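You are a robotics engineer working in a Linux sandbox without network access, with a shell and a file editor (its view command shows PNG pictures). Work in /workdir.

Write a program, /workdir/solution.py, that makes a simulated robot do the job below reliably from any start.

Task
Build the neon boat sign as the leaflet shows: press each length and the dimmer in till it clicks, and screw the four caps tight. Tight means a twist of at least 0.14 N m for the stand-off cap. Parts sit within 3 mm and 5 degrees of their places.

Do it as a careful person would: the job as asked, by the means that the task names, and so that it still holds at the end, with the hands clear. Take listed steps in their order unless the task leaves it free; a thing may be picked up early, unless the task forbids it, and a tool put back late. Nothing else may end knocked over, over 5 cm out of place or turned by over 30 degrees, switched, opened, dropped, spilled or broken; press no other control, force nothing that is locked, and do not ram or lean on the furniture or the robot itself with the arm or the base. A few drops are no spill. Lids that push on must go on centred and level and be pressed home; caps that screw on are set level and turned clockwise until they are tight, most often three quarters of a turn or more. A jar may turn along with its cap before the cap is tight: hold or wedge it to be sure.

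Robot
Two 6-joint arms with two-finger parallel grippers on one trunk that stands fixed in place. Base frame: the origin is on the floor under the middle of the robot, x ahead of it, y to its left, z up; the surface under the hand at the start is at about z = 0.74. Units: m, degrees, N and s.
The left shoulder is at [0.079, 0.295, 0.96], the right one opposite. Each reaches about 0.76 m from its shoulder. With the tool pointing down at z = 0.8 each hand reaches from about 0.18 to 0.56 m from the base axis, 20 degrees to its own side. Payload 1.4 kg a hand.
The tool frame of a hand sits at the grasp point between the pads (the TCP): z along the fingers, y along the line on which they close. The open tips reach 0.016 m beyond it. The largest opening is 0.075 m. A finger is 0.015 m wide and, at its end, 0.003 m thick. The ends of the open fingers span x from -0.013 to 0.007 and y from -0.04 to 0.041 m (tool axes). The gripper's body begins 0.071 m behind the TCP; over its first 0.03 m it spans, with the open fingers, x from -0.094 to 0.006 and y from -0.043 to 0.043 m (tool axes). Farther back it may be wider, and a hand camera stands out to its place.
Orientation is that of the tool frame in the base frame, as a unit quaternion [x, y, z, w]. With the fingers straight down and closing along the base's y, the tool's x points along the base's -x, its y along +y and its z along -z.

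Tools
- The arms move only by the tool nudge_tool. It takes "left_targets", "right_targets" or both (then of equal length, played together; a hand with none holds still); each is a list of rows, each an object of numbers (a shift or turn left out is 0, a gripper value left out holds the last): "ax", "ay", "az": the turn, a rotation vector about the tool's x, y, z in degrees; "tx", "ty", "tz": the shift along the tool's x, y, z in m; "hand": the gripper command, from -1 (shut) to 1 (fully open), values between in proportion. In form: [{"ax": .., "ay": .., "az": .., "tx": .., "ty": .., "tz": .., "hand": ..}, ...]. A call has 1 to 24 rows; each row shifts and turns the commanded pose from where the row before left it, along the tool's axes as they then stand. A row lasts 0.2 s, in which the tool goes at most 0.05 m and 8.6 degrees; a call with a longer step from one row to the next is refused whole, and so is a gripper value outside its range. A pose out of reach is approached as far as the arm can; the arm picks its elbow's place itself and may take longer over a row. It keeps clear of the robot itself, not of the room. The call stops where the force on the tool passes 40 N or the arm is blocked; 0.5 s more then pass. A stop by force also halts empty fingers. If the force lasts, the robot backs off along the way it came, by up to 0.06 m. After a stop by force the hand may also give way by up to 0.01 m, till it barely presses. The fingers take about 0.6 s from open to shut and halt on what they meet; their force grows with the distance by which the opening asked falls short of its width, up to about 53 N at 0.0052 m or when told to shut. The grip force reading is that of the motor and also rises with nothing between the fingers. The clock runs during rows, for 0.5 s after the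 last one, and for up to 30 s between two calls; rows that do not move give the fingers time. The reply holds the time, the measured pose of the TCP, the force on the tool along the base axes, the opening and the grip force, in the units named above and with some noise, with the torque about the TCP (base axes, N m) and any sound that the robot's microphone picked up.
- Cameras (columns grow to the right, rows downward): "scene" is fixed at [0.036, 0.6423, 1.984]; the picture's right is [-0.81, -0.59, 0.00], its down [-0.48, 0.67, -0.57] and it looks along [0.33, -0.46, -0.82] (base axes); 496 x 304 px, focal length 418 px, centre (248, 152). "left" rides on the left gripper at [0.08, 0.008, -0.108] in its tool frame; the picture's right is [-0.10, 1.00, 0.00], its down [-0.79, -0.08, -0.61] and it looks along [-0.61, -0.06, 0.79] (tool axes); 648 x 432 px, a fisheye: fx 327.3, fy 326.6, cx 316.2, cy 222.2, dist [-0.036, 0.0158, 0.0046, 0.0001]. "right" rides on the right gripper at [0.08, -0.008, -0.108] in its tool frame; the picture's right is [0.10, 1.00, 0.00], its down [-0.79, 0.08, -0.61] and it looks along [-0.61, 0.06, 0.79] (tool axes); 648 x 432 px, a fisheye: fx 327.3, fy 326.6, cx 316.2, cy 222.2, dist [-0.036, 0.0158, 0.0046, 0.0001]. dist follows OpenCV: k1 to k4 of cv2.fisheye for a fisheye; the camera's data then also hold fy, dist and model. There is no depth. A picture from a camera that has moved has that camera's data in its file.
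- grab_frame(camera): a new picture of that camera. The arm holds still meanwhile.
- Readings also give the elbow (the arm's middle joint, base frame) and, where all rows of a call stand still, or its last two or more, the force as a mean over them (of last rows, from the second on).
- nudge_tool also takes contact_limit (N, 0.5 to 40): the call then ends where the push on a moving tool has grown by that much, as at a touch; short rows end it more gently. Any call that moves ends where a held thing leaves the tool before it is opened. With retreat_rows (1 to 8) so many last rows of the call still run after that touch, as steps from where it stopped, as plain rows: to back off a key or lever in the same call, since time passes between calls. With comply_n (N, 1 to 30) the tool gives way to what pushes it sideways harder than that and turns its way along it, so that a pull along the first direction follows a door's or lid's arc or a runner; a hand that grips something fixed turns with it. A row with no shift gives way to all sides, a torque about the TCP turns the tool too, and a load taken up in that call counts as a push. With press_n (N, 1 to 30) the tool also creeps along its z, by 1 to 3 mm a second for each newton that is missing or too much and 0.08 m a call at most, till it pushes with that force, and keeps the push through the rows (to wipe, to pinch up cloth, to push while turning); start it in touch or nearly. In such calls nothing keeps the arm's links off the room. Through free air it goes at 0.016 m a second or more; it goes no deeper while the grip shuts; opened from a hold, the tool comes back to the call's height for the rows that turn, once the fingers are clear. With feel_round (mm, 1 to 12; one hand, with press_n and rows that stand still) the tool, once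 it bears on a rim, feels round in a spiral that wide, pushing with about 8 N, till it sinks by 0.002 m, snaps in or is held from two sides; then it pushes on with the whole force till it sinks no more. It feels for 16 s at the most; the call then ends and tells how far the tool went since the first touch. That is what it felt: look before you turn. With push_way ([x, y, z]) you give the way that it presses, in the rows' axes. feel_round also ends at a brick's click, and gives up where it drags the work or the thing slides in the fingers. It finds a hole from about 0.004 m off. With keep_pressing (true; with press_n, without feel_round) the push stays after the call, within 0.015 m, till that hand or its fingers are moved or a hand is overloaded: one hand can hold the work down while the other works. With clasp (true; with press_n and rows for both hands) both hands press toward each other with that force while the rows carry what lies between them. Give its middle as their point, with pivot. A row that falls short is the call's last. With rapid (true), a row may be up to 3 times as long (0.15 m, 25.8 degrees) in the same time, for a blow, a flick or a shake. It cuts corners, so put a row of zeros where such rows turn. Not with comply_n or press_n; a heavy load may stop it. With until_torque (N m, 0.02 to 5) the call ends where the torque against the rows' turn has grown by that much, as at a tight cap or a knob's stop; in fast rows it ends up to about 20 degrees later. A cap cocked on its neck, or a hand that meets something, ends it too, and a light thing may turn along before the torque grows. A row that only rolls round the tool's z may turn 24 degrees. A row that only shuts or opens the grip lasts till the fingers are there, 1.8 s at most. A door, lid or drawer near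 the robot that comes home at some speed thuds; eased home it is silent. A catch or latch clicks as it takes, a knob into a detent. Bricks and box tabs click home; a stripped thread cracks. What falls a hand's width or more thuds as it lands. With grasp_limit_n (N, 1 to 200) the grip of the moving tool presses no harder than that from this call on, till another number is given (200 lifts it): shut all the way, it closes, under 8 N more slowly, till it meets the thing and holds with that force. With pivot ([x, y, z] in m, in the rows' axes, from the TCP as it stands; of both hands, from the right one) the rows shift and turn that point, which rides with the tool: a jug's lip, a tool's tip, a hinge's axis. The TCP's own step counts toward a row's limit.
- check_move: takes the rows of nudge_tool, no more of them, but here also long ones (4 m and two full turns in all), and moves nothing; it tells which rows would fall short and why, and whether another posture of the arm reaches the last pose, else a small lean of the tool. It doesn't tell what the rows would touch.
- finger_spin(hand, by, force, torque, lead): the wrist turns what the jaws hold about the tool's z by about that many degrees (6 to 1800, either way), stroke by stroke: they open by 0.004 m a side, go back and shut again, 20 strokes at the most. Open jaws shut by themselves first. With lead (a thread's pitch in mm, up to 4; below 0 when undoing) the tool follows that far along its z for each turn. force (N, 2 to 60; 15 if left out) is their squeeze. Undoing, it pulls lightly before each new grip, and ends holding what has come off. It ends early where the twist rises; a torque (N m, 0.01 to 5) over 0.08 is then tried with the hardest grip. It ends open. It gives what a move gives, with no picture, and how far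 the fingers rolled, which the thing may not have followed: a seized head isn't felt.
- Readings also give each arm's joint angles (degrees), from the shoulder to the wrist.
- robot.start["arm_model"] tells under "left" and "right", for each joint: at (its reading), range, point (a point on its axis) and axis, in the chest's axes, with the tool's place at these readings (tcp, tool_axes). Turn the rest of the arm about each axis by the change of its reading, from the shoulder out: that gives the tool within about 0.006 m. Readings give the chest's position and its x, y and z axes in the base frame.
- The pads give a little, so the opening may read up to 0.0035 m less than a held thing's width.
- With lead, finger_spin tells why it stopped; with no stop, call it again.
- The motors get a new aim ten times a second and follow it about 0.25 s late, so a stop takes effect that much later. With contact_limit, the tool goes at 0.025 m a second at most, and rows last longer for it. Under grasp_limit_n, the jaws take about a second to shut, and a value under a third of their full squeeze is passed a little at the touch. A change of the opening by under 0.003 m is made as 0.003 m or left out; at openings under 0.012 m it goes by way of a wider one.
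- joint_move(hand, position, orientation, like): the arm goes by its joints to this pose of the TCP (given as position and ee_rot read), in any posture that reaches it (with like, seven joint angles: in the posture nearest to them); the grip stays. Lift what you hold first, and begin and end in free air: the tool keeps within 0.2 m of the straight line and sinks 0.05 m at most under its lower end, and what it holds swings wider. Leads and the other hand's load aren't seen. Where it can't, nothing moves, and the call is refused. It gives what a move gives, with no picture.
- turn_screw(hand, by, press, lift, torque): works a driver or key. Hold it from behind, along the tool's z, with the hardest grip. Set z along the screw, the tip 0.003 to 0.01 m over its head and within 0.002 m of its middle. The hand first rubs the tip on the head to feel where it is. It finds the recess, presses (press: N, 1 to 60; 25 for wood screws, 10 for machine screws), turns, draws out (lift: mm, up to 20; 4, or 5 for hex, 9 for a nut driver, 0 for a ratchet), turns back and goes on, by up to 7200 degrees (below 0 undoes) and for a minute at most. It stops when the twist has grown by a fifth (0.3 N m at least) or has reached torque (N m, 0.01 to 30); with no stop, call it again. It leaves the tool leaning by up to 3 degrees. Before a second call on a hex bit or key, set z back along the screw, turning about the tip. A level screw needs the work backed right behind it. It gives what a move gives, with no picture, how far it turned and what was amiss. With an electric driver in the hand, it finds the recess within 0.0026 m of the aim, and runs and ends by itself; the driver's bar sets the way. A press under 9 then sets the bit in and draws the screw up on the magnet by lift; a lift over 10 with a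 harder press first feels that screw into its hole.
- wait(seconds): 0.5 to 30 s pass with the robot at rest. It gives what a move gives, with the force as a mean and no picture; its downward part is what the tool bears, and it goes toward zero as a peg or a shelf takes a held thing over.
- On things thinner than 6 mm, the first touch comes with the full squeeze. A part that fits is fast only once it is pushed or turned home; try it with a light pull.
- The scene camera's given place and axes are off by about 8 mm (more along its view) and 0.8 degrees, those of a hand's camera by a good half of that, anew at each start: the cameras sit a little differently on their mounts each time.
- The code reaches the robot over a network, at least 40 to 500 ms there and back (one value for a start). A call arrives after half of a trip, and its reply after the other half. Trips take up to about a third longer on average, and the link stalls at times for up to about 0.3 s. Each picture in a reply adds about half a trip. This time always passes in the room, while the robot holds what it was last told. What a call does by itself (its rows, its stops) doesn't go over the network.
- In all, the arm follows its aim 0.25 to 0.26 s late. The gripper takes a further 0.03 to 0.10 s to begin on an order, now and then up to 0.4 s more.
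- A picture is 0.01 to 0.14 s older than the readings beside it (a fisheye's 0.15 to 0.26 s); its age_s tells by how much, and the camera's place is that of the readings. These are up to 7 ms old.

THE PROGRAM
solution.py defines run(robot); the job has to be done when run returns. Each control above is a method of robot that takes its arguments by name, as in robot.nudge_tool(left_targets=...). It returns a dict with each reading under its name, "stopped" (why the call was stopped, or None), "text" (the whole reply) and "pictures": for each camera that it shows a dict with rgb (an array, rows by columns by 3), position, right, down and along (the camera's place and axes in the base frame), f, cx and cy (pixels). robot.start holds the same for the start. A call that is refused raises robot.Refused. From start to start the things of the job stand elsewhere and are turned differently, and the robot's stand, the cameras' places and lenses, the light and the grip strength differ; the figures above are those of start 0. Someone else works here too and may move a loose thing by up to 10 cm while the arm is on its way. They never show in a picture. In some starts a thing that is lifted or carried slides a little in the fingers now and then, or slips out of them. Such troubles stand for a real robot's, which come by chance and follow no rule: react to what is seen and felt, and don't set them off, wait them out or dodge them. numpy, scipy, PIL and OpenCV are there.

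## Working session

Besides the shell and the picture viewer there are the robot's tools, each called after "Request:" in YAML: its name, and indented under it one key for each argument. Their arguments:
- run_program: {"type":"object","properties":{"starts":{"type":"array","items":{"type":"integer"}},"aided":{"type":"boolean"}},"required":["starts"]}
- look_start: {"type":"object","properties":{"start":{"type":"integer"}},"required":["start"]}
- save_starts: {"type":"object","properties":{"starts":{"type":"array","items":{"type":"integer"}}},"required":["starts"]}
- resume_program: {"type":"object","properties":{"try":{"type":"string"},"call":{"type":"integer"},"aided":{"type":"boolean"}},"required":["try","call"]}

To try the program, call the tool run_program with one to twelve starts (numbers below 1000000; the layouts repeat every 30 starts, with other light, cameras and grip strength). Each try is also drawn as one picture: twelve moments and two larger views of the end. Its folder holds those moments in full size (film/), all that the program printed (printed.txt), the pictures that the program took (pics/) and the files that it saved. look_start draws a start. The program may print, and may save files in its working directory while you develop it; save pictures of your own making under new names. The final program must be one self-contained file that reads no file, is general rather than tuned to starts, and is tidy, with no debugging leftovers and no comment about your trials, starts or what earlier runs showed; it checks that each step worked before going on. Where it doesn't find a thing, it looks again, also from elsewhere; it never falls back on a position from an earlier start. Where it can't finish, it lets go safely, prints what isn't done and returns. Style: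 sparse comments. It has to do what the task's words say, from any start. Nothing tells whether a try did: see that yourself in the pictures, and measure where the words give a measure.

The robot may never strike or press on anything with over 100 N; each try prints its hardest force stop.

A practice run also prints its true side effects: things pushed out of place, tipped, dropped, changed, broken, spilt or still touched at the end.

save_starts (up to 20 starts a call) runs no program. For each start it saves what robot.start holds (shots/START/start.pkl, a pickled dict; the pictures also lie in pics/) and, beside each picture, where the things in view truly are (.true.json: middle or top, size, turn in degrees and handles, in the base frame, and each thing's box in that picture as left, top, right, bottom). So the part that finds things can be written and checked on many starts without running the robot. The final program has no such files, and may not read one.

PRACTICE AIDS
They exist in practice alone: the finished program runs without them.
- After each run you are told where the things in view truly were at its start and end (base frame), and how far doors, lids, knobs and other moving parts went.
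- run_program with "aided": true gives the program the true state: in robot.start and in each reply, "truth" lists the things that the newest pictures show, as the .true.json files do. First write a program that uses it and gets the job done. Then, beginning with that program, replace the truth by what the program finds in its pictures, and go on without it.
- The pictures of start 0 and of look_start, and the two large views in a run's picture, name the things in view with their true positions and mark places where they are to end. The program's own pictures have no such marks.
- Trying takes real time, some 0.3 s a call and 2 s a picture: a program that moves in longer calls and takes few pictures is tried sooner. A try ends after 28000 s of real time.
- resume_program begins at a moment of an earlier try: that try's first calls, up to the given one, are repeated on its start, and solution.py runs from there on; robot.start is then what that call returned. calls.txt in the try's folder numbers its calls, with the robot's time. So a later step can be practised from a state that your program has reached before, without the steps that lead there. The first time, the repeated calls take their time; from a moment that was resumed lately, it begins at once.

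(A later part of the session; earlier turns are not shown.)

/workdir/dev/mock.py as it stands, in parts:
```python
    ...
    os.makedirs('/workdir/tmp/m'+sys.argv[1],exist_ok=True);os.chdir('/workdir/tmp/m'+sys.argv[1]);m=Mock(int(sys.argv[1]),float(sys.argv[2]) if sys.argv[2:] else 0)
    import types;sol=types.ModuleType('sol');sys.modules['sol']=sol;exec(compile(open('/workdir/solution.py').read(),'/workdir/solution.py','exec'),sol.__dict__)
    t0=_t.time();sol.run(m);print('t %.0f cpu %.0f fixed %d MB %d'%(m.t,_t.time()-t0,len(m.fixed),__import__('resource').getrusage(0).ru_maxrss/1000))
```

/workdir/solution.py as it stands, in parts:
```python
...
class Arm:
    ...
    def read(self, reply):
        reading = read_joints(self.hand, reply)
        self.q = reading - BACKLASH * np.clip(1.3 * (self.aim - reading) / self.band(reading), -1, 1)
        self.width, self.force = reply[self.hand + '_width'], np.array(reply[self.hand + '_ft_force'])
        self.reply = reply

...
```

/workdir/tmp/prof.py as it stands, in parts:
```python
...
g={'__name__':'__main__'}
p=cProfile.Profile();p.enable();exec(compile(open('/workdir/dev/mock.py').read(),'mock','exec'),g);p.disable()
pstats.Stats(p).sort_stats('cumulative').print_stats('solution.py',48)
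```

```bash
cd /workdir; nproc; python3 - <<'EOF'
import glob
s='\n\n'.join(open(f).read().rstrip()+'\n' for f in sorted(glob.glob('/workdir/tmp/src_032/*.py')))
s=''.join(l for l in s.splitlines(True) if not l.rstrip().endswith('#dbg'))
open('/workdir/tmp/sol032.py','w').write(s)
m=open('/workdir/dev/mock.py').read().replace("open('/workdir/solution.py').read(),'/workdir/solution.py'","open(os.environ.get('SOL','/workdir/solution.py')).read(),'sol.py'")
open('/workdir/dev/mock.py','w').write(m)
EOF
(SOL=/workdir/tmp/sol032.py OMP_NUM_THREADS=1 timeout 540 python3 dev/mock.py 5 > tmp/mock_old5.txt 2>&1 &) ; diff tmp/sol032.py solution.py | head -420
```

```text
2
229c229,230
<         self.upright, self.on_side, self.core, self.centre = self, None, rings[2:-2].mean(1), line.mean(0)
---
>         self.upright, self.on_side, self.on_rim = self, None, None
>         self.core, self.centre = rings[2:-2].mean(1), line.mean(0)
280,281c281,286
<     rim = turn(2, np.arange(0, 360, 7.5)) @ (0.012, 0, 0)
<     return Shape('cap', 'steel', rim + np.linspace(0, 0.012, 3)[:, None, None] * UP, np.zeros((1, 3)), 0.024, range(0, 360, 15))
---
>     rings = turn(2, np.arange(0, 360, 7.5)) @ (0.012, 0, 0) + np.linspace(0, 0.012, 3)[:, None, None] * UP
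>     cap = Shape('cap', 'steel', rings, np.zeros((1, 3)), 0.024, range(0, 360, 15))
>     cap.upturned = copy.copy(cap)
>     cap.on_rim = Shape('standing cap', 'steel', apply(pose(turn(1, 90), (-0.006, 0, 0.012)), rings), cap.line, cap.width)
>     cap.on_rim.upright = cap
>     return cap
295a301,302
> TREAD = turn(0, np.linspace(78, -78, 16)) @ (0.006, 0, 0.012) + 0.012 * UP
> LID = np.array([(25, 13, 15), (-25, 13, 15), (-25, -13, 15), (25, -13, 15), (25, 13, 15)]) * MM
297c304,305
<         'dimmer': edges_of(resample(np.array([(25, 13, 15), (-25, 13, 15), (-25, -13, 15), (25, -13, 15), (25, 13, 15)]) * MM, 0.002)[:-1])}
---
>         'standing cap': edges_of(resample(np.r_[TREAD, TREAD * (-1, -1, 1), TREAD[:1]], 0.002)[:-1]),
>         'dimmer': edges_of(resample(LID, 0.002)[:-1])}
717,718c725,729
<     """Fits a loose part in each way that it may rest: on its foot, or, if straight, on either side."""
<     shape, height = shape.upright, 0.001 + 0.007 * norm(guess[:3, 3] - picture.camera[:3, 3])
---
>     """Fits a loose part in each way that it may rest: on its foot, a straight one on either side, a cap on its top or rim."""
>     def fit(shape, yaw=0):
>         return shape, fit_shape([picture], shape, guess @ pose(turn(2, yaw)), spreads, reaches)
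> 
>     upright, height = shape.upright, 0.001 + 0.007 * norm(guess[:3, 3] - picture.camera[:3, 3])
720,723c731,745
<     ways = [(shape, guess)]
<     if shape.on_side:
<         ways += [(shape.on_side, guess @ pose(turn(2, half))) for half in (0, 180)]
<     return [(s, fit_shape([picture], s, g, spreads, reaches)) for s, g in ways]
---
>     ways = [fit(upright)]
>     if upright.on_side:
>         ways += [fit(upright.on_side, yaw) for yaw in (0, 180)]
>     if upright.name == 'cap' and shows_hole(picture, ways[0][1].pose):
>         ways[0] = upright.upturned, ways[0][1]
>     if shape.name == 'standing cap':
>         ways.append(likeliest([fit(shape, yaw) for yaw in range(-90, 90, 30)]))
>     return ways
> 
> 
> def shows_hole(picture, frame):
>     """Whether a cap has its dark hole on top."""
>     rim = TOPS['cap'][0]
>     inner, outer = (np.median(sample(picture.hsv[..., 2], picture.pixels(frame, rim[None] * (r, r, 1)))) for r in (0.1, 0.6))
>     return inner < 0.7 * outer
801c823,824
<     return good.mean() > (0.87 if shape.name == 'cap' else 0.7) and all(good[end == e].sum() >= 0.55 * (end == e).sum() for e in (1, 2))
---
>     ends_show = all(good[end == e].sum() >= 0.55 * (end == e).sum() for e in (1, 2))
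>     return good.mean() > (0.87 if shape.name == 'cap' else 0.7) and ends_show
1254c1277,1278
<         found = find_parts(picture, list({p.shape: 0 for p in self.places}), self.off_board(self.cells) < 0.003)
---
>         kinds = list({p.shape: 0 for p in self.places}) + ([stray.on_rim] if stray and stray.on_rim else [])
>         found = find_parts(picture, kinds, self.off_board(self.cells) < 0.003)
1271c1295
<         found = find_parts(picture, [shape], self.off_board(self.cells) > 0.03, STRAY_Z)
---
>         found = find_parts(picture, [*filter(None, (shape, shape.on_rim))], self.off_board(self.cells) > 0.03, STRAY_Z)
1327c1351,1352
<         return np.zeros((15, 3)), np.arange(0, 180, 12), np.full(15, shape.width), np.ones(15)
---
>         count = 15 if shape.name == 'cap' else 1
>         return np.zeros((count, 3)), 12 * np.arange(count), np.full(count, shape.width), np.ones(count)
1493,1496c1518,1522
< def set_down(shape, hold):
<     """The tool's pose, from a spot on the table, at which the held part or a finger meets the table."""
<     points = np.r_[shape.points, apply(hold, fingers(shape.span(hold) + 0.003))]
<     return shifted(hold, -points[:, 2].min() * UP)
---
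> def set_down(shape, hold, tip=0):
>     """The tool's pose, from a spot on the table, at which the held part (tipped by pitching the hand) or a finger meets it."""
>     tipped = pose(Rotation.from_rotvec(-np.radians(tip) * hold[:3, 1]).as_matrix()) @ pose(None, -shape.height / 2 * UP)
>     points = apply(tipped, np.r_[shape.points, apply(hold, fingers(shape.span(hold) + 0.003))])
>     return shifted(tipped @ hold, -points[:, 2].min() * UP)
1505c1531
<     'rake' it nearer, or press it home, by a 'poke' or a 'regrip'."""
---
>     'rake' it nearer, 'flip' it over, or press it home, by a 'poke' or a 'regrip'."""
1543a1570,1571
>         if self.thing.shape is not self.place.shape and self.place.shape.name == 'cap':
>             return cheapest([self.flip(), self.rake()])
1575c1603,1604
<         hands = shifted(hands, np.c_[beyond, 0 * beyond, 0 * beyond + 0.002] - points[np.arange(len(points)), points[..., 2].argmin(1)])
---
>         lowest = points[np.arange(len(points)), points[..., 2].argmin(1)]
>         hands = shifted(hands, np.c_[beyond, 0 * beyond, 0 * beyond + 0.002] - lowest)
1616a1646,1653
>     def flip(self):
>         grasps, moves = grasps_for(self.thing.shape, True), []
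>         for arm, cost in zip(self.arms, self.picks):
>             best = cost.argmin()
>             moves.append(Move('flip', cost[best] + 2.5, arm, self.thing, grasps.tools[best], grasps.squared[best],
>                               grasps.opening[best]))
>         return cheapest(moves)
> 
1641c1678
<                     and (shape is shape.upright or self.rolls_easily(spots[s]))):
---
>                     and (shape is not shape.upright.on_side or self.rolls_easily(spots[s]))):
1680c1717
<         self.board_in_doubt, self.misses, self.dropped, self.last_seen = False, [], set(), TABLE[:3, 3]
---
>         self.board_in_doubt, self.misses, self.dropped, self.last_seen = False, [], {}, TABLE[:3, 3]
1862c1899
<     return 0.5 if thing.shape.name == 'cap' else 0.55 if is_raised(thing.pose) else 0.7
---
>     return 0.5 if thing.shape.upright.name == 'cap' else 0.55 if is_raised(thing.pose) else 0.7
1879c1916,1917
<         if fit.share < least_share(thing) or np.sqrt(np.trace(fit.covariance[:2, :2])) > (0.01 if raised else 0.0065):
---
>         afloat = is_raised(fit.pose) and self.bench.off_board(apply(fit.pose, thing.shape.line)).min() > 0.015
>         if afloat or fit.share < least_share(thing) or np.sqrt(np.trace(fit.covariance[:2, :2])) > (0.01 if raised else 0.0065):
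1922c1960
<         fit = ways[shape is not shape.upright][1]
---
>         fit = next(fit for way, fit in ways if way is shape)
2002c2040
<         deep = move.kind == 'carry' and not raised and angle_between(move.hold[:3, 2], -UP) > 30  # heights are less sure then
---
>         deep = move.kind != 'seat' and not raised and angle_between(move.hold[:3, 2], -UP) > 30  # heights are less sure then
2004c2042,2044
<         self.grasp = self.first_grasp = move.squared @ off
---
>         self.lift(arm, thing, move.squared @ off)
> 
>     def lift(self, arm, thing, grasp):
2006c2046
<         self.held = thing
---
>         self.held, self.grasp, self.first_grasp = thing, grasp, grasp
2048,2050c2088,2090
<     def put(self, arm, spot):
<         thing = self.held
<         tool = spot @ set_down(thing.shape, self.grasp)
---
>     def lower(self, arm, spot, tip=0):
>         shape = self.held.shape
>         tool = spot @ set_down(shape, self.grasp, tip)
2053c2093
<         tool = spot @ set_down(thing.shape, self.grasp)
---
>         tool = spot @ set_down(shape, self.grasp, tip)
2056,2058c2096,2100
<             raise Trouble('something is in the way of the %s' % thing.shape.name)
<         lies = arm.tool @ inv(self.grasp)
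<         thing.pose, thing.distance, thing.foot_known = flat_pose(*lies[:2, 3], TABLE_Z, yaw_of(lies)), 0.6, False
---
>             raise Trouble('something is in the way of the %s' % shape.name)
> 
>     def note_set_down(self, shape, lies):
>         thing, self.held = self.held, None
>         thing.shape, thing.pose, thing.distance, thing.foot_known = shape, flat_pose(*lies[:2, 3], TABLE_Z, yaw_of(lies)), 0.6, False
2060c2102,2107
<         self.let_go(arm, self.span + 0.012)
---
> 
>     def put(self, arm, spot):
>         self.lower(arm, spot)
>         opening = self.span + 0.012
>         self.note_set_down(self.held.shape, arm.tool @ inv(self.grasp))
>         self.let_go(arm, opening)
2195c2242
<         """Looks at a part that has not clicked. One that lies amiss, or resists every press, is to be taken out again."""
---
>         """Looks at a part that is not yet fast. One that lies amiss, or resists every press, is to be taken out again."""
2204a2252
>         resists = shape.name != 'cap' and place.tries == (4 if off[:, 2].mean() > 0.003 else 6)
2206,2208c2254,2255
<             place.state, self.last_seen = 'empty', seat[:3, 3]
<             self.dropped.add(shape)
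<         elif fit.share >= 0.5 and (norm(off[:, :2]).max() > 0.0035 or place.tries == (4 if off[:, 2].mean() > 0.003 else 6)):
---
>             place.state, self.dropped[shape] = 'empty', seat[:3, 3]
>         elif fit.share >= 0.5 and (norm(off[:, :2]).max() > 0.0035 or resists):
2240,2241c2287,2288
< LEAST_TURN, USUAL_TURN, MOST_TURN = 900, 1040, 1700  # degrees that a cap takes from its stud's tip to tight
< CAP_NUDGES = np.array([(-0.5, 0), (-0.5, 0), (-1.7, 0), (0.7, 0), (-0.5, 1), (-0.5, -1), (-2.9, 0), (1.9, 0),
---
> CAUGHT_TURN, LEAST_TURN, USUAL_TURN, MOST_TURN = 400, 900, 1040, 1700  # degrees; the last three are what it takes to get a cap tight
> CAP_NUDGES = np.array([(0, 4), (-0.5, 0), (-0.5, 0), (-1.7, 0), (0.7, 0), (-0.5, 1), (-0.5, -1), (-2.9, 0), (1.9, 0),
2243a2291,2296
> SWING = np.linspace(48, -38, 9)  # pitches through which the hand swings back around a cap
> SWINGS = pose(turn(1, -SWING) @ DOWN, 0.012 * UP) @ pose(None, (-0.0005, 0, -0.008))
> 
> 
> def heading_and_pitch(tool):
>     return np.degrees(np.arctan2((-tool[0, 1], -tool[2, 0]), (tool[1, 1], -tool[2, 2])))
2254a2308,2340
>     def room_to_swing(self, arm, cap):
>         spots, crowded = self.bench.free_spots(cap)
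>         spots = (spots[:, None] @ pose(turn(2, np.arange(0, 360, 30)))).reshape(-1, 4, 4)
>         tools, relief = spots[:, None] @ SWINGS[::2], Relief(self.bench)
>         cost = strain(arm, tools).max(1) + np.repeat(crowded, 12) + 2 * norm(spots[:, :3, 3] - arm.tool[:3, 3])
>         shadows = apply(tools[:, -1], BODY_POINTS) * (1, 1, 0) + TABLE_Z * UP  # leaning back, the hand all but lies on the table
>         cost += 10 * (relief.room_below(relief.coarse, shadows) < -0.005) + self.random.random(len(cost)) / 2
>         best = np.argsort(cost)[:min(np.isfinite(cost).sum(), 1200)]
>         best = best[relief.clearance(arm, shifted(tools[best], MM * UP), CAP_OPENING + 0.006).min(1) > 0]
>         if not len(best):
>             raise Trouble('there is no room to turn the cap over')
>         return spots[best[0]]
> 
>     def tip_down(self, arm, spot, pitch, resting):
>         """Sets the held cap down with the hand at this pitch, and opens the fingers around it."""
>         heading, held_at = heading_and_pitch(self.grasp)
>         self.lower(arm, spot @ pose(turn(2, -heading)), pitch - held_at)
>         middle = apply(arm.tool @ inv(self.grasp), self.held.shape.points).mean(0)
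>         self.note_set_down(resting, flat_pose(*middle, heading_and_pitch(arm.tool)[0]))
>         arm.grip(CAP_OPENING)
> 
>     def turn_over(self, arm):
>         """Lays the held cap on its other face, a quarter turn at a time; between them the open fingers keep it from rolling away."""
>         thing, cap = self.held, self.held.shape.upright
>         spot, held_at = self.room_to_swing(arm, cap), heading_and_pitch(self.grasp)[1]
>         steps = [(held_at, cap.upturned)] * int(held_at > SWING[-1] + 10) + [(SWING[0], cap.on_rim)]
>         for pitch, resting in steps if thing.shape is cap.upturned else ():
>             self.tip_down(arm, spot, pitch, resting)
>             arm.glide(arm.joints(shifted(thing.pose @ SWINGS[SWING < pitch], 0.004 * UP)))
>             self.lift(arm, thing, SWINGS[-1] @ self.close_on(arm, resting, thing.pose, SWINGS[-1], 0.008))
>         self.tip_down(arm, spot, SWING[0] if heading_and_pitch(self.grasp)[1] < SWING.mean() else SWING[-1], cap)
>         self.back_out(arm)
> 
2256c2342
<         """Lowers the held cap at one spot after another, till it drops over its stud."""
---
>         """Feels for the stud's tip with the held cap, then lowers it at one spot after another till it drops over the stud."""
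2258c2344
<         for along, across in CAP_NUDGES:
---
>         for number, (along, across) in enumerate(CAP_NUDGES):
2264c2350
<             if off[2] < STUD.height - 0.0027 and norm(off[:2]) < 0.006:
---
>             if number and off[2] < STUD.height - 0.0027 and norm(off[:2]) < 0.006:
2266c2352
<             farther = np.clip((STUD.height - off[2]) / ray[2], -0.004, 0.004)  # it rests on the stud's tip, which tells its distance
---
>             farther = np.clip((STUD.height - off[2]) / ray[2], -0.006, 0.006)  # it rests on the stud's tip, which tells its distance
2282a2369,2379
>     def sight_cap(self, arm, place, board):
>         """Finds the board, and sees that the cap sits on its stud."""
>         picture = arm.look()
>         board = self.sight(arm, board, picture)
>         seat = board @ place.seat
>         fit = fit_shape([picture], place.shape, seat, (0.0002, 0.0002, 0.004, 1, 1, 1), (8, 5, 3, 3))
>         perched = fit.pose[2, 3] - seat[2, 3] > 0.0035 and place.tries == 1
>         if place.turned < CAUGHT_TURN and (fit.share < 0.3 or perched):
>             raise Trouble('the cap does not sit on its stud')
>         return board
> 
2295,2297d2391
<         if arm.width < 0.01 and place.turned < 100 and place.tries > 1:
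<             place.state, self.last_seen = 'empty', tool[:3, 3]
<             self.dropped.add(place.shape)
2319a2414
>             board = self.sight_cap(arm, place, board)
2331d2425
<             board = self.sight(arm, board)
2343,2344c2437,2438
< MOST_TIME = 5500  # s
< MISHAPS = (Trouble, ValueError, cv2.error)
---
> MOST_TIME = 4000  # s
> MISHAPS = (Trouble, ValueError, IndexError, cv2.error)
2371c2465
<             if thing.shape is not place.shape and not thing.foot_known:
---
>             if thing.shape is place.shape.on_side and not thing.foot_known:
2379,2385c2473,2477
<         """Looks for a part that can be taken: from all sides where one was last seen, then all over the table."""
<         last, shape = self.last_seen[:2], places[0].shape
<         spots = sorted(grid((0.28, 0.46, 0.64), np.arange(-0.63, 0.64, 0.18)), key=lambda spot: norm(spot - last))
<         looks = [(last, h) for h in (0, 60, -60)] + [(spot, h) for h in (0, 50) for spot in spots]
<         for number, (spot, heading) in enumerate(looks):
<             if number > 2 and len({thing for thing, _ in self.choices(places)}) >= len(places):
<                 break
---
>         """Looks for a part that can be taken: from all sides where one was lost or last seen, then all over the table."""
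>         shape = places[0].shape
>         traces = [point[:2] for point in (self.dropped.get(shape), self.last_seen) if point is not None]
>         spots = sorted(grid((0.28, 0.46, 0.64), np.arange(-0.63, 0.64, 0.18)), key=lambda spot: norm(spot - traces[0]))
>         for spot, heading in [(spot, h) for spot in traces for h in (0, 60, -60)] + [(spot, h) for h in (0, 50) for spot in spots]:
2396,2398c2488,2489
<         if place.shape.name == 'cap':
<             return self.screw_tight(place)
<         if not self.lies_in_place(place):
---
>         is_cap = place.shape.name == 'cap'
>         if (not is_cap or place.tries > 1 and place.turned < CAUGHT_TURN) and not self.lies_in_place(place):
2399a2491,2492
>         if is_cap:
>             return self.screw_tight(place)
2421a2515,2516
>         elif move.kind == 'flip':
>             self.turn_over(move.arm)
2428,2429c2523
<         self.dropped.add(self.held.shape.upright)
<         self.last_seen, self.held = (arm.tool @ inv(self.grasp))[:3, 3], None
---
>         self.dropped[self.held.shape.upright], self.held = (arm.tool @ inv(self.grasp))[:3, 3], None
2466a2561
>                 print('Setback:', trouble)
2481,2482c2576
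<                 place.state = 'empty'
<                 self.dropped.add(place.shape)
---
>                 place.state, self.dropped[place.shape] = 'empty', (self.bench.board @ place.seat)[:3, 3]
```

```bash
cd /workdir; for i in $(seq 1 100); do if grep -q "^t " tmp/mock_old5.txt; then break; fi; sleep 5; done; tail -8 tmp/mock_old5.txt
```

```text
Not done: dimmer, cap, cap
t 4080 cpu 213 fixed 14 MB 270
```

Request:
run_program:
  starts: [100,101,102,103,104,105,106,107,108,109,110,111]
  aided: false

```text
start 100: the program ran to its end; ended at 2010 s after 1154 calls; force stops 0; side effects: none; picture: runs/035_start100/film.png
truly, at the start (base frame, m): sign backboard middle [0.487, -0.135, 0.758], turned -89.0 degrees; neon wave middle [0.285, -0.404, 0.748], turned -86.0 degrees; neon wave middle [0.684, -0.569, 0.748], turned 27.0 degrees; neon hull middle [0.294, 0.05, 0.748], turned -86.0 degrees; neon deck line middle [0.477, 0.347, 0.746], turned -34.0 degrees; neon mast middle [0.388, 0.132, 0.748], turned -3.0 degrees; neon pennant middle [0.284, 0.347, 0.746], turned 118.0 degrees; neon mainsail middle [0.699, 0.147, 0.748], turned -143.0 degrees; neon jib middle [0.504, 0.168, 0.748], turned -70.0 degrees; neon sun middle [0.388, -0.612, 0.748], turned -120.0 degrees; neon horizon middle [0.495, -0.418, 0.746], turned 72.0 degrees; long neon gleam middle [0.721, 0.263, 0.746], turned -25.0 degrees; short neon gleam middle [0.387, 0.253, 0.746], turned -83.0 degrees; neon gull middle [0.568, -0.59, 0.748], turned -150.0 degrees; neon gull middle [0.42, -0.47, 0.748], turned 68.0 degrees; dimmer middle [0.356, 0.392, 0.75], turned 75.0 degrees
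truly, at the end (base frame, m): sign backboard middle [0.483, -0.134, 0.758], turned -88.0 degrees; neon wave middle [0.373, -0.067, 0.776], turned 92.0 degrees; neon wave middle [0.377, -0.207, 0.776], turned -88.0 degrees; neon hull middle [0.421, -0.075, 0.776], turned -88.0 degrees; neon deck line middle [0.44, -0.075, 0.776], turned -89.0 degrees; neon mast middle [0.529, -0.073, 0.776], turned -88.0 degrees; neon pennant middle [0.595, -0.106, 0.776], turned -89.0 degrees; neon mainsail middle [0.519, -0.13, 0.776], turned -89.0 degrees; neon jib middle [0.51, -0.02, 0.776], turned -89.0 degrees; neon sun middle [0.504, -0.241, 0.776], turned -88.0 degrees; neon horizon middle [0.464, -0.242, 0.776], turned -88.0 degrees; long neon gleam middle [0.436, -0.243, 0.776], turned -88.0 degrees; short neon gleam middle [0.408, -0.244, 0.776], turned 91.0 degrees; neon gull middle [0.585, -0.183, 0.776], turned -88.0 degrees; neon gull middle [0.561, -0.244, 0.776], turned -88.0 degrees; dimmer middle [0.537, 0.018, 0.779], turned 91.0 degrees
Setback: the pennant rests on another side than expected
Setback: the horizon rests on another side than expected
The sign is built.

start 101: the program ran to its end; ended at 3685 s after 1871 calls; force stops 0; side effects: none; picture: runs/035_start101/film.png
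truly, at the start (base frame, m): sign backboard middle [0.532, 0.013, 0.758], turned -93.0 degrees; neon wave middle [0.337, -0.063, 0.748], turned 98.0 degrees; neon wave middle [0.414, -0.366, 0.748], turned -168.0 degrees; neon hull middle [0.344, 0.318, 0.748], turned -72.0 degrees; neon deck line middle [0.595, 0.47, 0.746], turned -99.0 degrees; neon mast middle [0.391, 0.546, 0.746], turned 47.0 degrees; neon pennant middle [0.509, 0.419, 0.746], turned -112.0 degrees; neon mainsail middle [0.689, 0.314, 0.748], turned -60.0 degrees; neon jib middle [0.538, 0.315, 0.748], turned 92.0 degrees; neon sun middle [0.641, -0.235, 0.748], turned -173.0 degrees; neon horizon middle [0.361, -0.261, 0.746], turned -156.0 degrees; long neon gleam middle [0.338, 0.095, 0.746], turned -84.0 degrees; short neon gleam middle [0.449, 0.444, 0.746], turned -31.0 degrees; neon gull middle [0.55, -0.456, 0.748], turned 79.0 degrees; neon gull middle [0.6, -0.38, 0.748], turned -117.0 degrees; dimmer middle [0.433, 0.31, 0.75], turned -174.0 degrees
truly, at the end (base frame, m): sign backboard middle [0.449, 0.072, 0.758], turned -66.0 degrees; neon wave middle [0.322, 0.092, 0.776], turned 114.0 degrees; neon wave middle [0.378, -0.036, 0.776], turned -66.0 degrees; neon hull middle [0.37, 0.102, 0.776], turned -66.0 degrees; neon deck line middle [0.387, 0.11, 0.776], turned 114.0 degrees; neon mast middle [0.468, 0.146, 0.776], turned -66.0 degrees; neon pennant middle [0.542, 0.14, 0.776], turned -66.0 degrees; neon mainsail middle [0.48, 0.089, 0.776], turned -66.0 degrees; neon jib middle [0.431, 0.187, 0.776], turned -66.0 degrees; neon sun middle [0.509, -0.02, 0.776], turned -66.0 degrees; neon horizon middle [0.472, -0.036, 0.776], turned -65.0 degrees; long neon gleam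 middle [0.447, -0.047, 0.776], turned -66.0 degrees; short neon gleam middle [0.421, -0.059, 0.776], turned -65.0 degrees; neon gull middle [0.562, 0.065, 0.776], turned -66.0 degrees; neon gull middle [0.562, -0.001, 0.776], turned -66.0 degrees; dimmer middle [0.441, 0.232, 0.779], turned -67.0 degrees
back: the deck line rests on another side than expected
Setback: the mainsail does not click
Setback: the mainsail does not click
Setback: the mainsail does not click
Setback: the mainsail does not click
Setback: the mainsail does not click
Setback: the mainsail does not lie in its place
Setback: the fingers have missed the mainsail
Setback: the fingers do not get round the mainsail
Setback: the fingers do not get round the mainsail
Setback: the horizon does not go into its place
Setback: the cap has moved
Setback: a pose is out of reach
Setback: the cap does not sit on its stud
Setback: the cap does not sit on its stud
Setback: the cap does not sit on its stud
Setback: the cap does not sit on its stud
Setback: the cap does not sit on its stud
Setback: the cap does not sit on its stud
Setback: the cap does not sit on its stud
Setback: the cap does not sit on its stud
Setback: the cap does not sit on its stud
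Setback: the cap does not sit on its stud
Setback: the cap does not sit on its stud
Setback: the cap does not lie in its place
Setback: a pose is out of reach
Setback: a pose is out of reach
Setback: a pose is out of reach
Setback: something is in the way of the cap
Setback: the fingers do not get round the standing cap
Setback: the fingers have missed the standing cap
Setback: the standing cap has moved
Setback: the standing cap has moved
Setback: the fingers have missed the standing cap
Setback: a pose is out of reach
Setback: the standing cap does not lie where it was seen
Setback: the standing cap does not lie where it was seen
Setback: the standing cap does not lie where it was seen
Setback: the standing cap does not lie where it was seen
Setback: the standing cap does not lie where it was seen
Setback: the standing cap has moved
Setback: the cap does not lie where it was seen
Setback: the cap does not lie where it was seen
Setback: the standing cap has moved
Setback: the standing cap has moved
Setback: the standing cap has moved
Setback: the fingers have missed the standing cap
Setback: the standing cap does not lie where it was seen
Setback: the fingers do not get round the standing cap
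Setback: the standing cap has moved
Setback: the fingers have missed the standing cap
Setback: the standing cap has moved
Setback: the standing cap has moved
Setback: the standing cap has moved
Setback: the fingers have missed the standing cap
Setback: the fingers have missed the standing cap
Setback: the standing cap does not lie where it was seen
Not done: cap

start 102: the program ran to its end; ended at 2318 s after 1184 calls; force stops 0; side effects: none; picture: runs/035_start102/film.png
truly, at the start (base frame, m): sign backboard middle [0.483, 0.054, 0.758], turned -93.0 degrees; neon wave middle [0.522, -0.346, 0.748], turned 80.0 degrees; neon wave middle [0.347, -0.353, 0.748], turned 172.0 degrees; neon hull middle [0.285, 0.309, 0.748], turned -86.0 degrees; neon deck line middle [0.294, 0.027, 0.746], turned -66.0 degrees; neon mast middle [0.373, 0.355, 0.748], turned 18.0 degrees; neon pennant middle [0.284, 0.156, 0.746], turned 128.0 degrees; neon mainsail middle [0.471, 0.354, 0.748], turned -171.0 degrees; neon jib middle [0.621, 0.32, 0.748], turned 4.0 degrees; neon sun middle [0.523, -0.214, 0.748], turned -71.0 degrees; neon horizon middle [0.679, -0.26, 0.746], turned 9.0 degrees; long neon gleam middle [0.29, 0.547, 0.746], turned 155.0 degrees; short neon gleam middle [0.635, 0.464, 0.746], turned -132.0 degrees; neon gull middle [0.378, -0.182, 0.748], turned -68.0 degrees; neon gull middle [0.616, -0.189, 0.748], turned 97.0 degrees; dimmer middle [0.469, 0.618, 0.75], turned -162.0 degrees
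truly, at the end (base frame, m): sign backboard middle [0.476, 0.057, 0.758], turned -91.0 degrees; neon wave middle [0.37, 0.129, 0.776], turned -92.0 degrees; neon wave middle [0.367, -0.011, 0.776], turned -91.0 degrees; neon hull middle [0.417, 0.118, 0.776], turned -91.0 degrees; neon deck line middle [0.436, 0.118, 0.776], turned -91.0 degrees; neon mast middle [0.525, 0.116, 0.776], turned 89.0 degrees; neon pennant middle [0.59, 0.08, 0.776], turned 89.0 degrees; neon mainsail middle [0.512, 0.059, 0.776], turned -91.0 degrees; neon jib middle [0.509, 0.17, 0.776], turned -91.0 degrees; neon sun middle [0.493, -0.051, 0.776], turned -92.0 degrees; neon horizon middle [0.452, -0.051, 0.776], turned 89.0 degrees; long neon gleam middle [0.424, -0.05, 0.776], turned 89.0 degrees; short neon gleam middle [0.396, -0.05, 0.776], turned 90.0 degrees; neon gull middle [0.576, 0.003, 0.776], turned -91.0 degrees; neon gull middle [0.549, -0.056, 0.776], turned -91.0 degrees; dimmer middle [0.537, 0.206, 0.779], turned 89.0 degrees
The sign is built.

start 103: the program ran to its end; ended at 2156 s after 1135 calls; force stops 0; side effects: none; picture: runs/035_start103/film.png
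truly, at the start (base frame, m): sign backboard middle [0.495, -0.05, 0.758], turned -90.0 degrees; neon wave middle [0.346, -0.316, 0.748], turned -95.0 degrees; neon wave middle [0.392, -0.362, 0.748], turned -91.0 degrees; neon hull middle [0.312, 0.249, 0.748], turned -116.0 degrees; neon deck line middle [0.465, 0.206, 0.748], turned -121.0 degrees; neon mast middle [0.406, 0.226, 0.748], turned -3.0 degrees; neon pennant middle [0.383, 0.398, 0.746], turned 30.0 degrees; neon mainsail middle [0.585, 0.186, 0.748], turned -94.0 degrees; neon jib middle [0.5, 0.412, 0.748], turned 161.0 degrees; neon sun middle [0.635, -0.372, 0.748], turned 177.0 degrees; neon horizon middle [0.441, -0.337, 0.748], turned -82.0 degrees; long neon gleam middle [0.678, 0.344, 0.746], turned -168.0 degrees; short neon gleam middle [0.319, 0.101, 0.746], turned -140.0 degrees; neon gull middle [0.608, -0.274, 0.748], turned -9.0 degrees; neon gull middle [0.531, -0.418, 0.748], turned 129.0 degrees; dimmer middle [0.554, 0.267, 0.75], turned 46.0 degrees
truly, at the end (base frame, m): sign backboard middle [0.493, -0.049, 0.758], turned -89.0 degrees; neon wave middle [0.384, 0.019, 0.776], turned 90.0 degrees; neon wave middle [0.386, -0.121, 0.776], turned 91.0 degrees; neon hull middle [0.432, 0.01, 0.776], turned -89.0 degrees; neon deck line middle [0.451, 0.01, 0.776], turned 90.0 degrees; neon mast middle [0.54, 0.011, 0.776], turned 90.0 degrees; neon pennant middle [0.606, -0.023, 0.776], turned 92.0 degrees; neon mainsail middle [0.529, -0.046, 0.776], turned -89.0 degrees; neon jib middle [0.522, 0.064, 0.776], turned -89.0 degrees; neon sun middle [0.512, -0.157, 0.776], turned -90.0 degrees; neon horizon middle [0.472, -0.158, 0.776], turned 90.0 degrees; long neon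 gleam middle [0.444, -0.158, 0.776], turned -90.0 degrees; short neon gleam middle [0.416, -0.158, 0.776], turned -90.0 degrees; neon gull middle [0.569, -0.161, 0.776], turned -90.0 degrees; neon gull middle [0.594, -0.1, 0.776], turned -90.0 degrees; dimmer middle [0.549, 0.101, 0.779], turned 89.0 degrees
Setback: the cap does not sit on its stud
The sign is built.

start 104: the program ran to its end; ended at 1925 s after 1074 calls; force stops 1, the hardest at 40 N; side effects: none; picture: runs/035_start104/film.png
truly, at the start (base frame, m): sign backboard middle [0.421, -0.094, 0.758], turned -85.0 degrees; neon wave middle [0.215, -0.308, 0.748], turned -91.0 degrees; neon wave middle [0.293, -0.416, 0.748], turned -88.0 degrees; neon hull middle [0.258, 0.201, 0.748], turned -88.0 degrees; neon deck line middle [0.342, 0.455, 0.746], turned 161.0 degrees; neon mast middle [0.306, 0.189, 0.748], turned 2.0 degrees; neon pennant middle [0.394, 0.322, 0.746], turned 179.0 degrees; neon mainsail middle [0.448, 0.194, 0.748], turned 112.0 degrees; neon jib middle [0.603, 0.17, 0.748], turned -138.0 degrees; neon sun middle [0.397, -0.575, 0.748], turned 6.0 degrees; neon horizon middle [0.368, -0.462, 0.746], turned -135.0 degrees; long neon gleam middle [0.218, 0.429, 0.746], turned 150.0 degrees; short neon gleam middle [0.351, 0.211, 0.746], turned -130.0 degrees; neon gull middle [0.23, -0.618, 0.748], turned 124.0 degrees; neon gull middle [0.226, -0.453, 0.748], turned 73.0 degrees; dimmer middle [0.327, 0.325, 0.75], turned 48.0 degrees
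truly, at the end (base frame, m): sign backboard middle [0.418, -0.096, 0.758], turned -87.0 degrees; neon wave middle [0.306, -0.033, 0.776], turned -86.0 degrees; neon wave middle [0.314, -0.172, 0.776], turned -86.0 degrees; neon hull middle [0.354, -0.04, 0.776], turned -87.0 degrees; neon deck line middle [0.373, -0.039, 0.776], turned 93.0 degrees; neon mast middle [0.462, -0.034, 0.776], turned -86.0 degrees; neon pennant middle [0.529, -0.065, 0.776], turned 93.0 degrees; neon mainsail middle [0.453, -0.092, 0.776], turned -86.0 degrees; neon jib middle [0.442, 0.018, 0.776], turned -87.0 degrees; neon sun middle [0.442, -0.203, 0.776], turned -87.0 degrees; neon horizon middle [0.402, -0.205, 0.776], turned -87.0 degrees; long neon gleam middle [0.374, -0.207, 0.776], turned -87.0 degrees; short neon gleam middle [0.346, -0.209, 0.776], turned 92.0 degrees; neon gull middle [0.521, -0.143, 0.776], turned -86.0 degrees; neon gull middle [0.498, -0.204, 0.776], turned -88.0 degrees; dimmer middle [0.467, 0.057, 0.779], turned 93.0 degrees
Setback: stopped in row 2 (left hand): the force on the tool passed its limit at 40 N (the readings are from after the stop); the commanded pose is now the measured one
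The sign is built.

start 105: the program ran to its end; ended at 2191 s after 1135 calls; force stops 0; side effects: none; picture: runs/035_start105/film.png
truly, at the start (base frame, m): sign backboard middle [0.405, -0.141, 0.758], turned -87.0 degrees; neon wave middle [0.308, -0.409, 0.748], turned 89.0 degrees; neon wave middle [0.632, -0.465, 0.748], turned -116.0 degrees; neon hull middle [0.272, 0.189, 0.748], turned -88.0 degrees; neon deck line middle [0.382, 0.147, 0.748], turned -83.0 degrees; neon mast middle [0.317, 0.157, 0.748], turned 1.0 degrees; neon pennant middle [0.476, 0.275, 0.746], turned 139.0 degrees; neon mainsail middle [0.527, 0.103, 0.748], turned -90.0 degrees; neon jib middle [0.695, 0.261, 0.748], turned -66.0 degrees; neon sun middle [0.738, -0.537, 0.748], turned -104.0 degrees; neon horizon middle [0.514, -0.605, 0.746], turned -162.0 degrees; long neon gleam middle [0.484, 0.185, 0.746], turned 170.0 degrees; short neon gleam middle [0.407, 0.375, 0.746], turned -127.0 degrees; neon gull middle [0.37, -0.681, 0.748], turned -108.0 degrees; neon gull middle [0.365, -0.602, 0.748], turned 59.0 degrees; dimmer middle [0.633, 0.115, 0.75], turned 6.0 degrees
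truly, at the end (base frame, m): sign backboard middle [0.401, -0.143, 0.758], turned -87.0 degrees; neon wave middle [0.29, -0.078, 0.776], turned -87.0 degrees; neon wave middle [0.297, -0.218, 0.776], turned 93.0 degrees; neon hull middle [0.339, -0.085, 0.776], turned -87.0 degrees; neon deck line middle [0.358, -0.085, 0.776], turned -87.0 degrees; neon mast middle [0.447, -0.08, 0.776], turned -87.0 degrees; neon pennant middle [0.513, -0.112, 0.776], turned -87.0 degrees; neon mainsail middle [0.437, -0.138, 0.776], turned -88.0 degrees; neon jib middle [0.427, -0.028, 0.776], turned -87.0 degrees; neon sun middle [0.425, -0.25, 0.776], turned -88.0 degrees; neon horizon middle [0.385, -0.252, 0.776], turned -88.0 degrees; long neon gleam middle [0.357, -0.253, 0.776], turned 93.0 degrees; short neon gleam middle [0.329, -0.254, 0.776], turned 93.0 degrees; neon gull middle [0.504, -0.19, 0.776], turned -88.0 degrees; neon gull middle [0.481, -0.251, 0.776], turned -87.0 degrees; dimmer middle [0.452, 0.01, 0.779], turned -88.0 degrees
Setback: the wave has moved
Setback: the wave does not lie where it was seen
Setback: the fingers do not get round the sun
Setback: the fingers do not get round the sun
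Setback: the dimmer does not go into its place
The sign is built.

start 106: the program ran to its end; ended at 2954 s after 1694 calls; force stops 1, the hardest at 40 N; side effects: none; picture: runs/035_start106/film.png
truly, at the start (base frame, m): sign backboard middle [0.507, -0.169, 0.758], turned -83.0 degrees; neon wave middle [0.308, -0.404, 0.748], turned 79.0 degrees; neon wave middle [0.564, -0.489, 0.748], turned 90.0 degrees; neon hull middle [0.352, 0.136, 0.748], turned -88.0 degrees; neon deck line middle [0.477, 0.147, 0.748], turned -84.0 degrees; neon mast middle [0.537, 0.38, 0.746], turned 80.0 degrees; neon pennant middle [0.424, 0.062, 0.746], turned -33.0 degrees; neon mainsail middle [0.571, 0.101, 0.748], turned -65.0 degrees; neon jib middle [0.539, 0.26, 0.748], turned 101.0 degrees; neon sun middle [0.473, -0.705, 0.748], turned 47.0 degrees; neon horizon middle [0.438, -0.525, 0.746], turned 102.0 degrees; long neon gleam middle [0.72, 0.138, 0.746], turned -23.0 degrees; short neon gleam middle [0.337, 0.262, 0.746], turned -3.0 degrees; neon gull middle [0.657, -0.504, 0.748], turned -46.0 degrees; neon gull middle [0.628, -0.648, 0.748], turned -35.0 degrees; dimmer middle [0.432, 0.262, 0.75], turned 131.0 degrees
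truly, at the end (base frame, m): sign backboard middle [0.504, -0.169, 0.758], turned -83.0 degrees; neon wave middle [0.387, -0.113, 0.776], turned 98.0 degrees; neon wave middle [0.406, -0.252, 0.776], turned 97.0 degrees; neon hull middle [0.436, -0.117, 0.776], turned -82.0 degrees; neon deck line middle [0.455, -0.114, 0.776], turned -83.0 degrees; neon mast middle [0.543, -0.103, 0.776], turned -83.0 degrees; neon pennant middle [0.612, -0.129, 0.776], turned -82.0 degrees; neon mainsail middle [0.538, -0.161, 0.776], turned -82.0 degrees; neon jib middle [0.519, -0.052, 0.776], turned -82.0 degrees; neon sun middle [0.536, -0.273, 0.776], turned -83.0 degrees; neon horizon middle [0.496, -0.278, 0.776], turned 98.0 degrees; long neon gleam middle [0.468, -0.282, 0.776], turned 97.0 degrees; short neon gleam middle [0.44, -0.286, 0.776], turned -82.0 degrees; neon gull middle [0.592, -0.27, 0.776], turned -82.0 degrees; neon gull middle [0.61, -0.207, 0.776], turned -84.0 degrees; dimmer middle [0.541, -0.012, 0.779], turned 97.0 degrees
Setback: stopped in row 5 (left hand): the force on the tool passed its limit at 40 N (the readings are from after the stop); the commanded pose is now the measured one
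Setback: the short gleam does not go into its place
Setback: the gull does not go into its place
Setback: the dimmer does not click
Setback: the dimmer does not click
Setback: the cap does not go onto its stud
Setback: the cap does not go onto its stud
Setback: the cap does not sit on its stud
Setback: the cap does not sit on its stud
The sign is built.

start 107: the program ran to its end; ended at 2642 s after 1318 calls; force stops 0; side effects: none; picture: runs/035_start107/film.png
truly, at the start (base frame, m): sign backboard middle [0.509, -0.038, 0.758], turned -89.0 degrees; neon wave middle [0.318, -0.305, 0.748], turned -90.0 degrees; neon wave middle [0.382, -0.335, 0.748], turned -79.0 degrees; neon hull middle [0.339, 0.254, 0.748], turned -91.0 degrees; neon deck line middle [0.712, 0.185, 0.746], turned -117.0 degrees; neon mast middle [0.404, 0.28, 0.748], turned 19.0 degrees; neon pennant middle [0.396, 0.419, 0.746], turned 157.0 degrees; neon mainsail middle [0.543, 0.219, 0.748], turned -12.0 degrees; neon jib middle [0.589, 0.43, 0.748], turned 94.0 degrees; neon sun middle [0.615, -0.337, 0.748], turned -56.0 degrees; neon horizon middle [0.707, -0.461, 0.746], turned 121.0 degrees; long neon gleam middle [0.461, 0.437, 0.746], turned -60.0 degrees; short neon gleam middle [0.539, 0.355, 0.746], turned 49.0 degrees; neon gull middle [0.418, -0.557, 0.748], turned -135.0 degrees; neon gull middle [0.474, -0.428, 0.748], turned 61.0 degrees; dimmer middle [0.481, 0.335, 0.75], turned -176.0 degrees
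truly, at the end (base frame, m): sign backboard middle [0.505, -0.043, 0.758], turned -91.0 degrees; neon wave middle [0.399, 0.029, 0.776], turned 89.0 degrees; neon wave middle [0.396, -0.111, 0.776], turned 89.0 degrees; neon hull middle [0.446, 0.018, 0.776], turned -91.0 degrees; neon deck line middle [0.465, 0.018, 0.776], turned 89.0 degrees; neon mast middle [0.554, 0.017, 0.776], turned 89.0 degrees; neon pennant middle [0.619, -0.019, 0.776], turned 91.0 degrees; neon mainsail middle [0.541, -0.04, 0.776], turned -91.0 degrees; neon jib middle [0.538, 0.07, 0.776], turned -91.0 degrees; neon sun middle [0.522, -0.151, 0.776], turned -92.0 degrees; neon horizon middle [0.482, -0.15, 0.776], turned -91.0 degrees; long neon gleam middle [0.454, -0.15, 0.776], turned -91.0 degrees; short neon gleam middle [0.426, -0.149, 0.776], turned -90.0 degrees; neon gull middle [0.605, -0.096, 0.776], turned -91.0 degrees; neon gull middle [0.578, -0.156, 0.776], turned -90.0 degrees; dimmer middle [0.566, 0.106, 0.779], turned 88.0 degrees
The sign is built.

start 108: the program ran to its end; ended at 1909 s after 1123 calls; force stops 1, the hardest at 40 N; side effects: none; picture: runs/035_start108/film.png
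truly, at the start (base frame, m): sign backboard middle [0.37, -0.05, 0.758], turned -90.0 degrees; neon wave middle [0.291, -0.294, 0.748], turned 170.0 degrees; neon wave middle [0.566, -0.482, 0.748], turned -46.0 degrees; neon hull middle [0.258, 0.241, 0.748], turned -77.0 degrees; neon deck line middle [0.252, 0.438, 0.746], turned 80.0 degrees; neon mast middle [0.35, 0.231, 0.746], turned -15.0 degrees; neon pennant middle [0.527, 0.333, 0.746], turned 127.0 degrees; neon mainsail middle [0.479, 0.203, 0.748], turned -83.0 degrees; neon jib middle [0.454, 0.318, 0.748], turned 179.0 degrees; neon sun middle [0.464, -0.302, 0.748], turned 131.0 degrees; neon horizon middle [0.561, -0.262, 0.746], turned -97.0 degrees; long neon gleam middle [0.637, 0.384, 0.746], turned 125.0 degrees; short neon gleam middle [0.369, 0.372, 0.746], turned -44.0 degrees; neon gull middle [0.395, -0.468, 0.748], turned -104.0 degrees; neon gull middle [0.355, -0.364, 0.748], turned 22.0 degrees; dimmer middle [0.326, 0.459, 0.75], turned 39.0 degrees
truly, at the end (base frame, m): sign backboard middle [0.368, -0.049, 0.758], turned -90.0 degrees; neon wave middle [0.26, 0.022, 0.776], turned -90.0 degrees; neon wave middle [0.259, -0.118, 0.776], turned 90.0 degrees; neon hull middle [0.308, 0.011, 0.776], turned -90.0 degrees; neon deck line middle [0.327, 0.011, 0.776], turned -90.0 degrees; neon mast middle [0.416, 0.01, 0.776], turned 90.0 degrees; neon pennant middle [0.481, -0.025, 0.776], turned 90.0 degrees; neon mainsail middle [0.404, -0.047, 0.776], turned -91.0 degrees; neon jib middle [0.399, 0.064, 0.776], turned -91.0 degrees; neon sun middle [0.386, -0.157, 0.776], turned -91.0 degrees; neon horizon middle [0.345, -0.157, 0.776], turned 90.0 degrees; long neon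 gleam middle [0.317, -0.157, 0.776], turned 90.0 degrees; short neon gleam middle [0.289, -0.157, 0.776], turned -90.0 degrees; neon gull middle [0.468, -0.102, 0.776], turned -91.0 degrees; neon gull middle [0.442, -0.162, 0.776], turned -89.0 degrees; dimmer middle [0.427, 0.1, 0.779], turned 89.0 degrees
Setback: the mainsail does not click
Setback: the mainsail does not click
Setback: the mainsail does not click
Setback: the mainsail does not click
Setback: the fingers do not get round the cap
The sign is built.

start 109: the program ran to its end; ended at 2556 s after 1584 calls; force stops 0; side effects: none; picture: runs/035_start109/film.png
truly, at the start (base frame, m): sign backboard middle [0.485, -0.16, 0.758], turned -88.0 degrees; neon wave middle [0.326, -0.42, 0.748], turned -113.0 degrees; neon wave middle [0.395, -0.452, 0.748], turned -94.0 degrees; neon hull middle [0.339, 0.17, 0.748], turned -77.0 degrees; neon deck line middle [0.446, 0.248, 0.746], turned 170.0 degrees; neon mast middle [0.411, 0.142, 0.748], turned 10.0 degrees; neon pennant middle [0.415, 0.33, 0.746], turned 150.0 degrees; neon mainsail middle [0.505, 0.09, 0.748], turned -76.0 degrees; neon jib middle [0.586, 0.397, 0.748], turned -34.0 degrees; neon sun middle [0.476, -0.457, 0.748], turned -121.0 degrees; neon horizon middle [0.744, -0.476, 0.746], turned -139.0 degrees; long neon gleam middle [0.546, 0.245, 0.746], turned 101.0 degrees; short neon gleam middle [0.34, 0.348, 0.746], turned -56.0 degrees; neon gull middle [0.541, -0.624, 0.748], turned 104.0 degrees; neon gull middle [0.367, -0.558, 0.748], turned 89.0 degrees; dimmer middle [0.607, 0.291, 0.75], turned -87.0 degrees
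truly, at the end (base frame, m): sign backboard middle [0.481, -0.158, 0.758], turned -87.0 degrees; neon wave middle [0.37, -0.093, 0.776], turned 93.0 degrees; neon wave middle [0.377, -0.233, 0.776], turned -88.0 degrees; neon hull middle [0.418, -0.101, 0.776], turned -87.0 degrees; neon deck line middle [0.437, -0.1, 0.776], turned 92.0 degrees; neon mast middle [0.526, -0.096, 0.776], turned -87.0 degrees; neon pennant middle [0.593, -0.127, 0.776], turned 93.0 degrees; neon mainsail middle [0.517, -0.153, 0.776], turned -87.0 degrees; neon jib middle [0.506, -0.043, 0.776], turned -88.0 degrees; neon sun middle [0.505, -0.265, 0.776], turned -87.0 degrees; neon horizon middle [0.464, -0.267, 0.776], turned -87.0 degrees; long neon gleam middle [0.436, -0.268, 0.776], turned -87.0 degrees; short neon gleam middle [0.409, -0.27, 0.776], turned -87.0 degrees; neon gull middle [0.584, -0.205, 0.776], turned -86.0 degrees; neon gull middle [0.561, -0.266, 0.776], turned -87.0 degrees; dimmer middle [0.532, -0.005, 0.779], turned -87.0 degrees
Setback: the horizon does not lie where it was seen
Setback: the horizon does not lie where it was seen
Setback: stopped in row 6 (right hand): the held thing left the tool; the commanded pose is now the measured one
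Setback: the dimmer does not lie in its place
Setback: the cap does not go onto its stud
Setback: the cap has moved
Setback: the cap does not lie where it was seen
Setback: the fingers do not get round the cap
The sign is built.

start 110: the program ran to its end; ended at 2303 s after 1179 calls; force stops 0; side effects: none; picture: runs/035_start110/film.png
truly, at the start (base frame, m): sign backboard middle [0.405, -0.137, 0.758], turned 85.0 degrees; neon wave middle [0.356, -0.429, 0.748], turned -5.0 degrees; neon wave middle [0.315, -0.537, 0.748], turned -101.0 degrees; neon hull middle [0.407, 0.437, 0.748], turned -11.0 degrees; neon deck line middle [0.351, 0.369, 0.746], turned 171.0 degrees; neon mast middle [0.291, 0.144, 0.746], turned 165.0 degrees; neon pennant middle [0.6, 0.239, 0.746], turned 15.0 degrees; neon mainsail middle [0.592, 0.134, 0.748], turned -61.0 degrees; neon jib middle [0.409, 0.272, 0.748], turned -90.0 degrees; neon sun middle [0.757, -0.347, 0.748], turned 164.0 degrees; neon horizon middle [0.306, -0.367, 0.746], turned -5.0 degrees; long neon gleam middle [0.408, 0.185, 0.746], turned 72.0 degrees; short neon gleam middle [0.317, 0.301, 0.746], turned 0.0 degrees; neon gull middle [0.465, -0.626, 0.748], turned 50.0 degrees; neon gull middle [0.489, -0.503, 0.748], turned 9.0 degrees; dimmer middle [0.567, 0.326, 0.75], turned -24.0 degrees
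truly, at the end (base frame, m): sign backboard middle [0.406, -0.136, 0.758], turned 84.0 degrees; neon wave middle [0.507, -0.216, 0.776], turned -96.0 degrees; neon wave middle [0.521, -0.077, 0.776], turned -95.0 degrees; neon hull middle [0.46, -0.202, 0.776], turned 84.0 degrees; neon deck line middle [0.441, -0.2, 0.776], turned 85.0 degrees; neon mast middle [0.353, -0.191, 0.776], turned -95.0 degrees; neon pennant middle [0.292, -0.15, 0.776], turned -97.0 degrees; neon mainsail middle [0.371, -0.135, 0.776], turned 84.0 degrees; neon jib middle [0.365, -0.246, 0.776], turned 84.0 degrees; neon sun middle [0.399, -0.027, 0.776], turned 84.0 degrees; neon horizon middle [0.439, -0.031, 0.776], turned 84.0 degrees; long neon gleam middle [0.467, -0.033, 0.776], turned 85.0 degrees; short neon gleam middle [0.495, -0.036, 0.776], turned -96.0 degrees; neon gull middle [0.343, -0.017, 0.776], turned 86.0 degrees; neon gull middle [0.311, -0.075, 0.776], turned 85.0 degrees; dimmer middle [0.334, -0.28, 0.779], turned -96.0 degrees
Setback: the deck line does not lie where it was seen
Setback: the mainsail does not click
Setback: the mainsail does not click
Setback: the cap does not sit on its stud
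The sign is built.

start 111: the program ran to its end; ended at 2605 s after 1281 calls; force stops 1, the hardest at 40 N; side effects: none; picture: runs/035_start111/film.png
truly, at the start (base frame, m): sign backboard middle [0.395, 0.1, 0.758], turned -90.0 degrees; neon wave middle [0.27, -0.2, 0.748], turned -126.0 degrees; neon wave middle [0.549, -0.4, 0.748], turned 23.0 degrees; neon hull middle [0.231, 0.406, 0.748], turned -83.0 degrees; neon deck line middle [0.576, 0.086, 0.746], turned 82.0 degrees; neon mast middle [0.33, 0.444, 0.748], turned -3.0 degrees; neon pennant middle [0.372, 0.48, 0.746], turned -55.0 degrees; neon mainsail middle [0.451, 0.349, 0.748], turned -103.0 degrees; neon jib middle [0.587, 0.358, 0.748], turned -53.0 degrees; neon sun middle [0.538, -0.249, 0.748], turned 178.0 degrees; neon horizon middle [0.416, -0.411, 0.746], turned -47.0 degrees; long neon gleam middle [0.45, 0.49, 0.746], turned 135.0 degrees; short neon gleam middle [0.313, 0.335, 0.746], turned 49.0 degrees; neon gull middle [0.447, -0.29, 0.748], turned -52.0 degrees; neon gull middle [0.211, -0.063, 0.748], turned 148.0 degrees; dimmer middle [0.316, 0.574, 0.75], turned -135.0 degrees
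truly, at the end (base frame, m): sign backboard middle [0.393, 0.099, 0.758], turned -91.0 degrees; neon wave middle [0.286, 0.17, 0.776], turned -90.0 degrees; neon wave middle [0.284, 0.03, 0.776], turned 89.0 degrees; neon hull middle [0.333, 0.159, 0.776], turned -91.0 degrees; neon deck line middle [0.352, 0.159, 0.776], turned 90.0 degrees; neon mast middle [0.441, 0.158, 0.776], turned -91.0 degrees; neon pennant middle [0.506, 0.122, 0.776], turned 88.0 degrees; neon mainsail middle [0.429, 0.101, 0.776], turned -91.0 degrees; neon jib middle [0.425, 0.211, 0.776], turned -91.0 degrees; neon sun middle [0.41, -0.009, 0.776], turned -91.0 degrees; neon horizon middle [0.37, -0.009, 0.776], turned -90.0 degrees; long neon gleam middle [0.342, -0.009, 0.776], turned 90.0 degrees; short neon gleam middle [0.314, -0.009, 0.776], turned -90.0 degrees; neon gull middle [0.493, 0.046, 0.776], turned -90.0 degrees; neon gull middle [0.466, -0.014, 0.776], turned -90.0 degrees; dimmer middle [0.452, 0.248, 0.779], turned -90.0 degrees
Setback: stopped in row 2 (left hand): the force on the tool passed its limit at 40 N (the readings are from after the stop); the commanded pose is now the measured one
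Setback: the horizon does not go into its place
Setback: the horizon does not go into its place
Setback: the gull does not go into its place
The sign is built.
```

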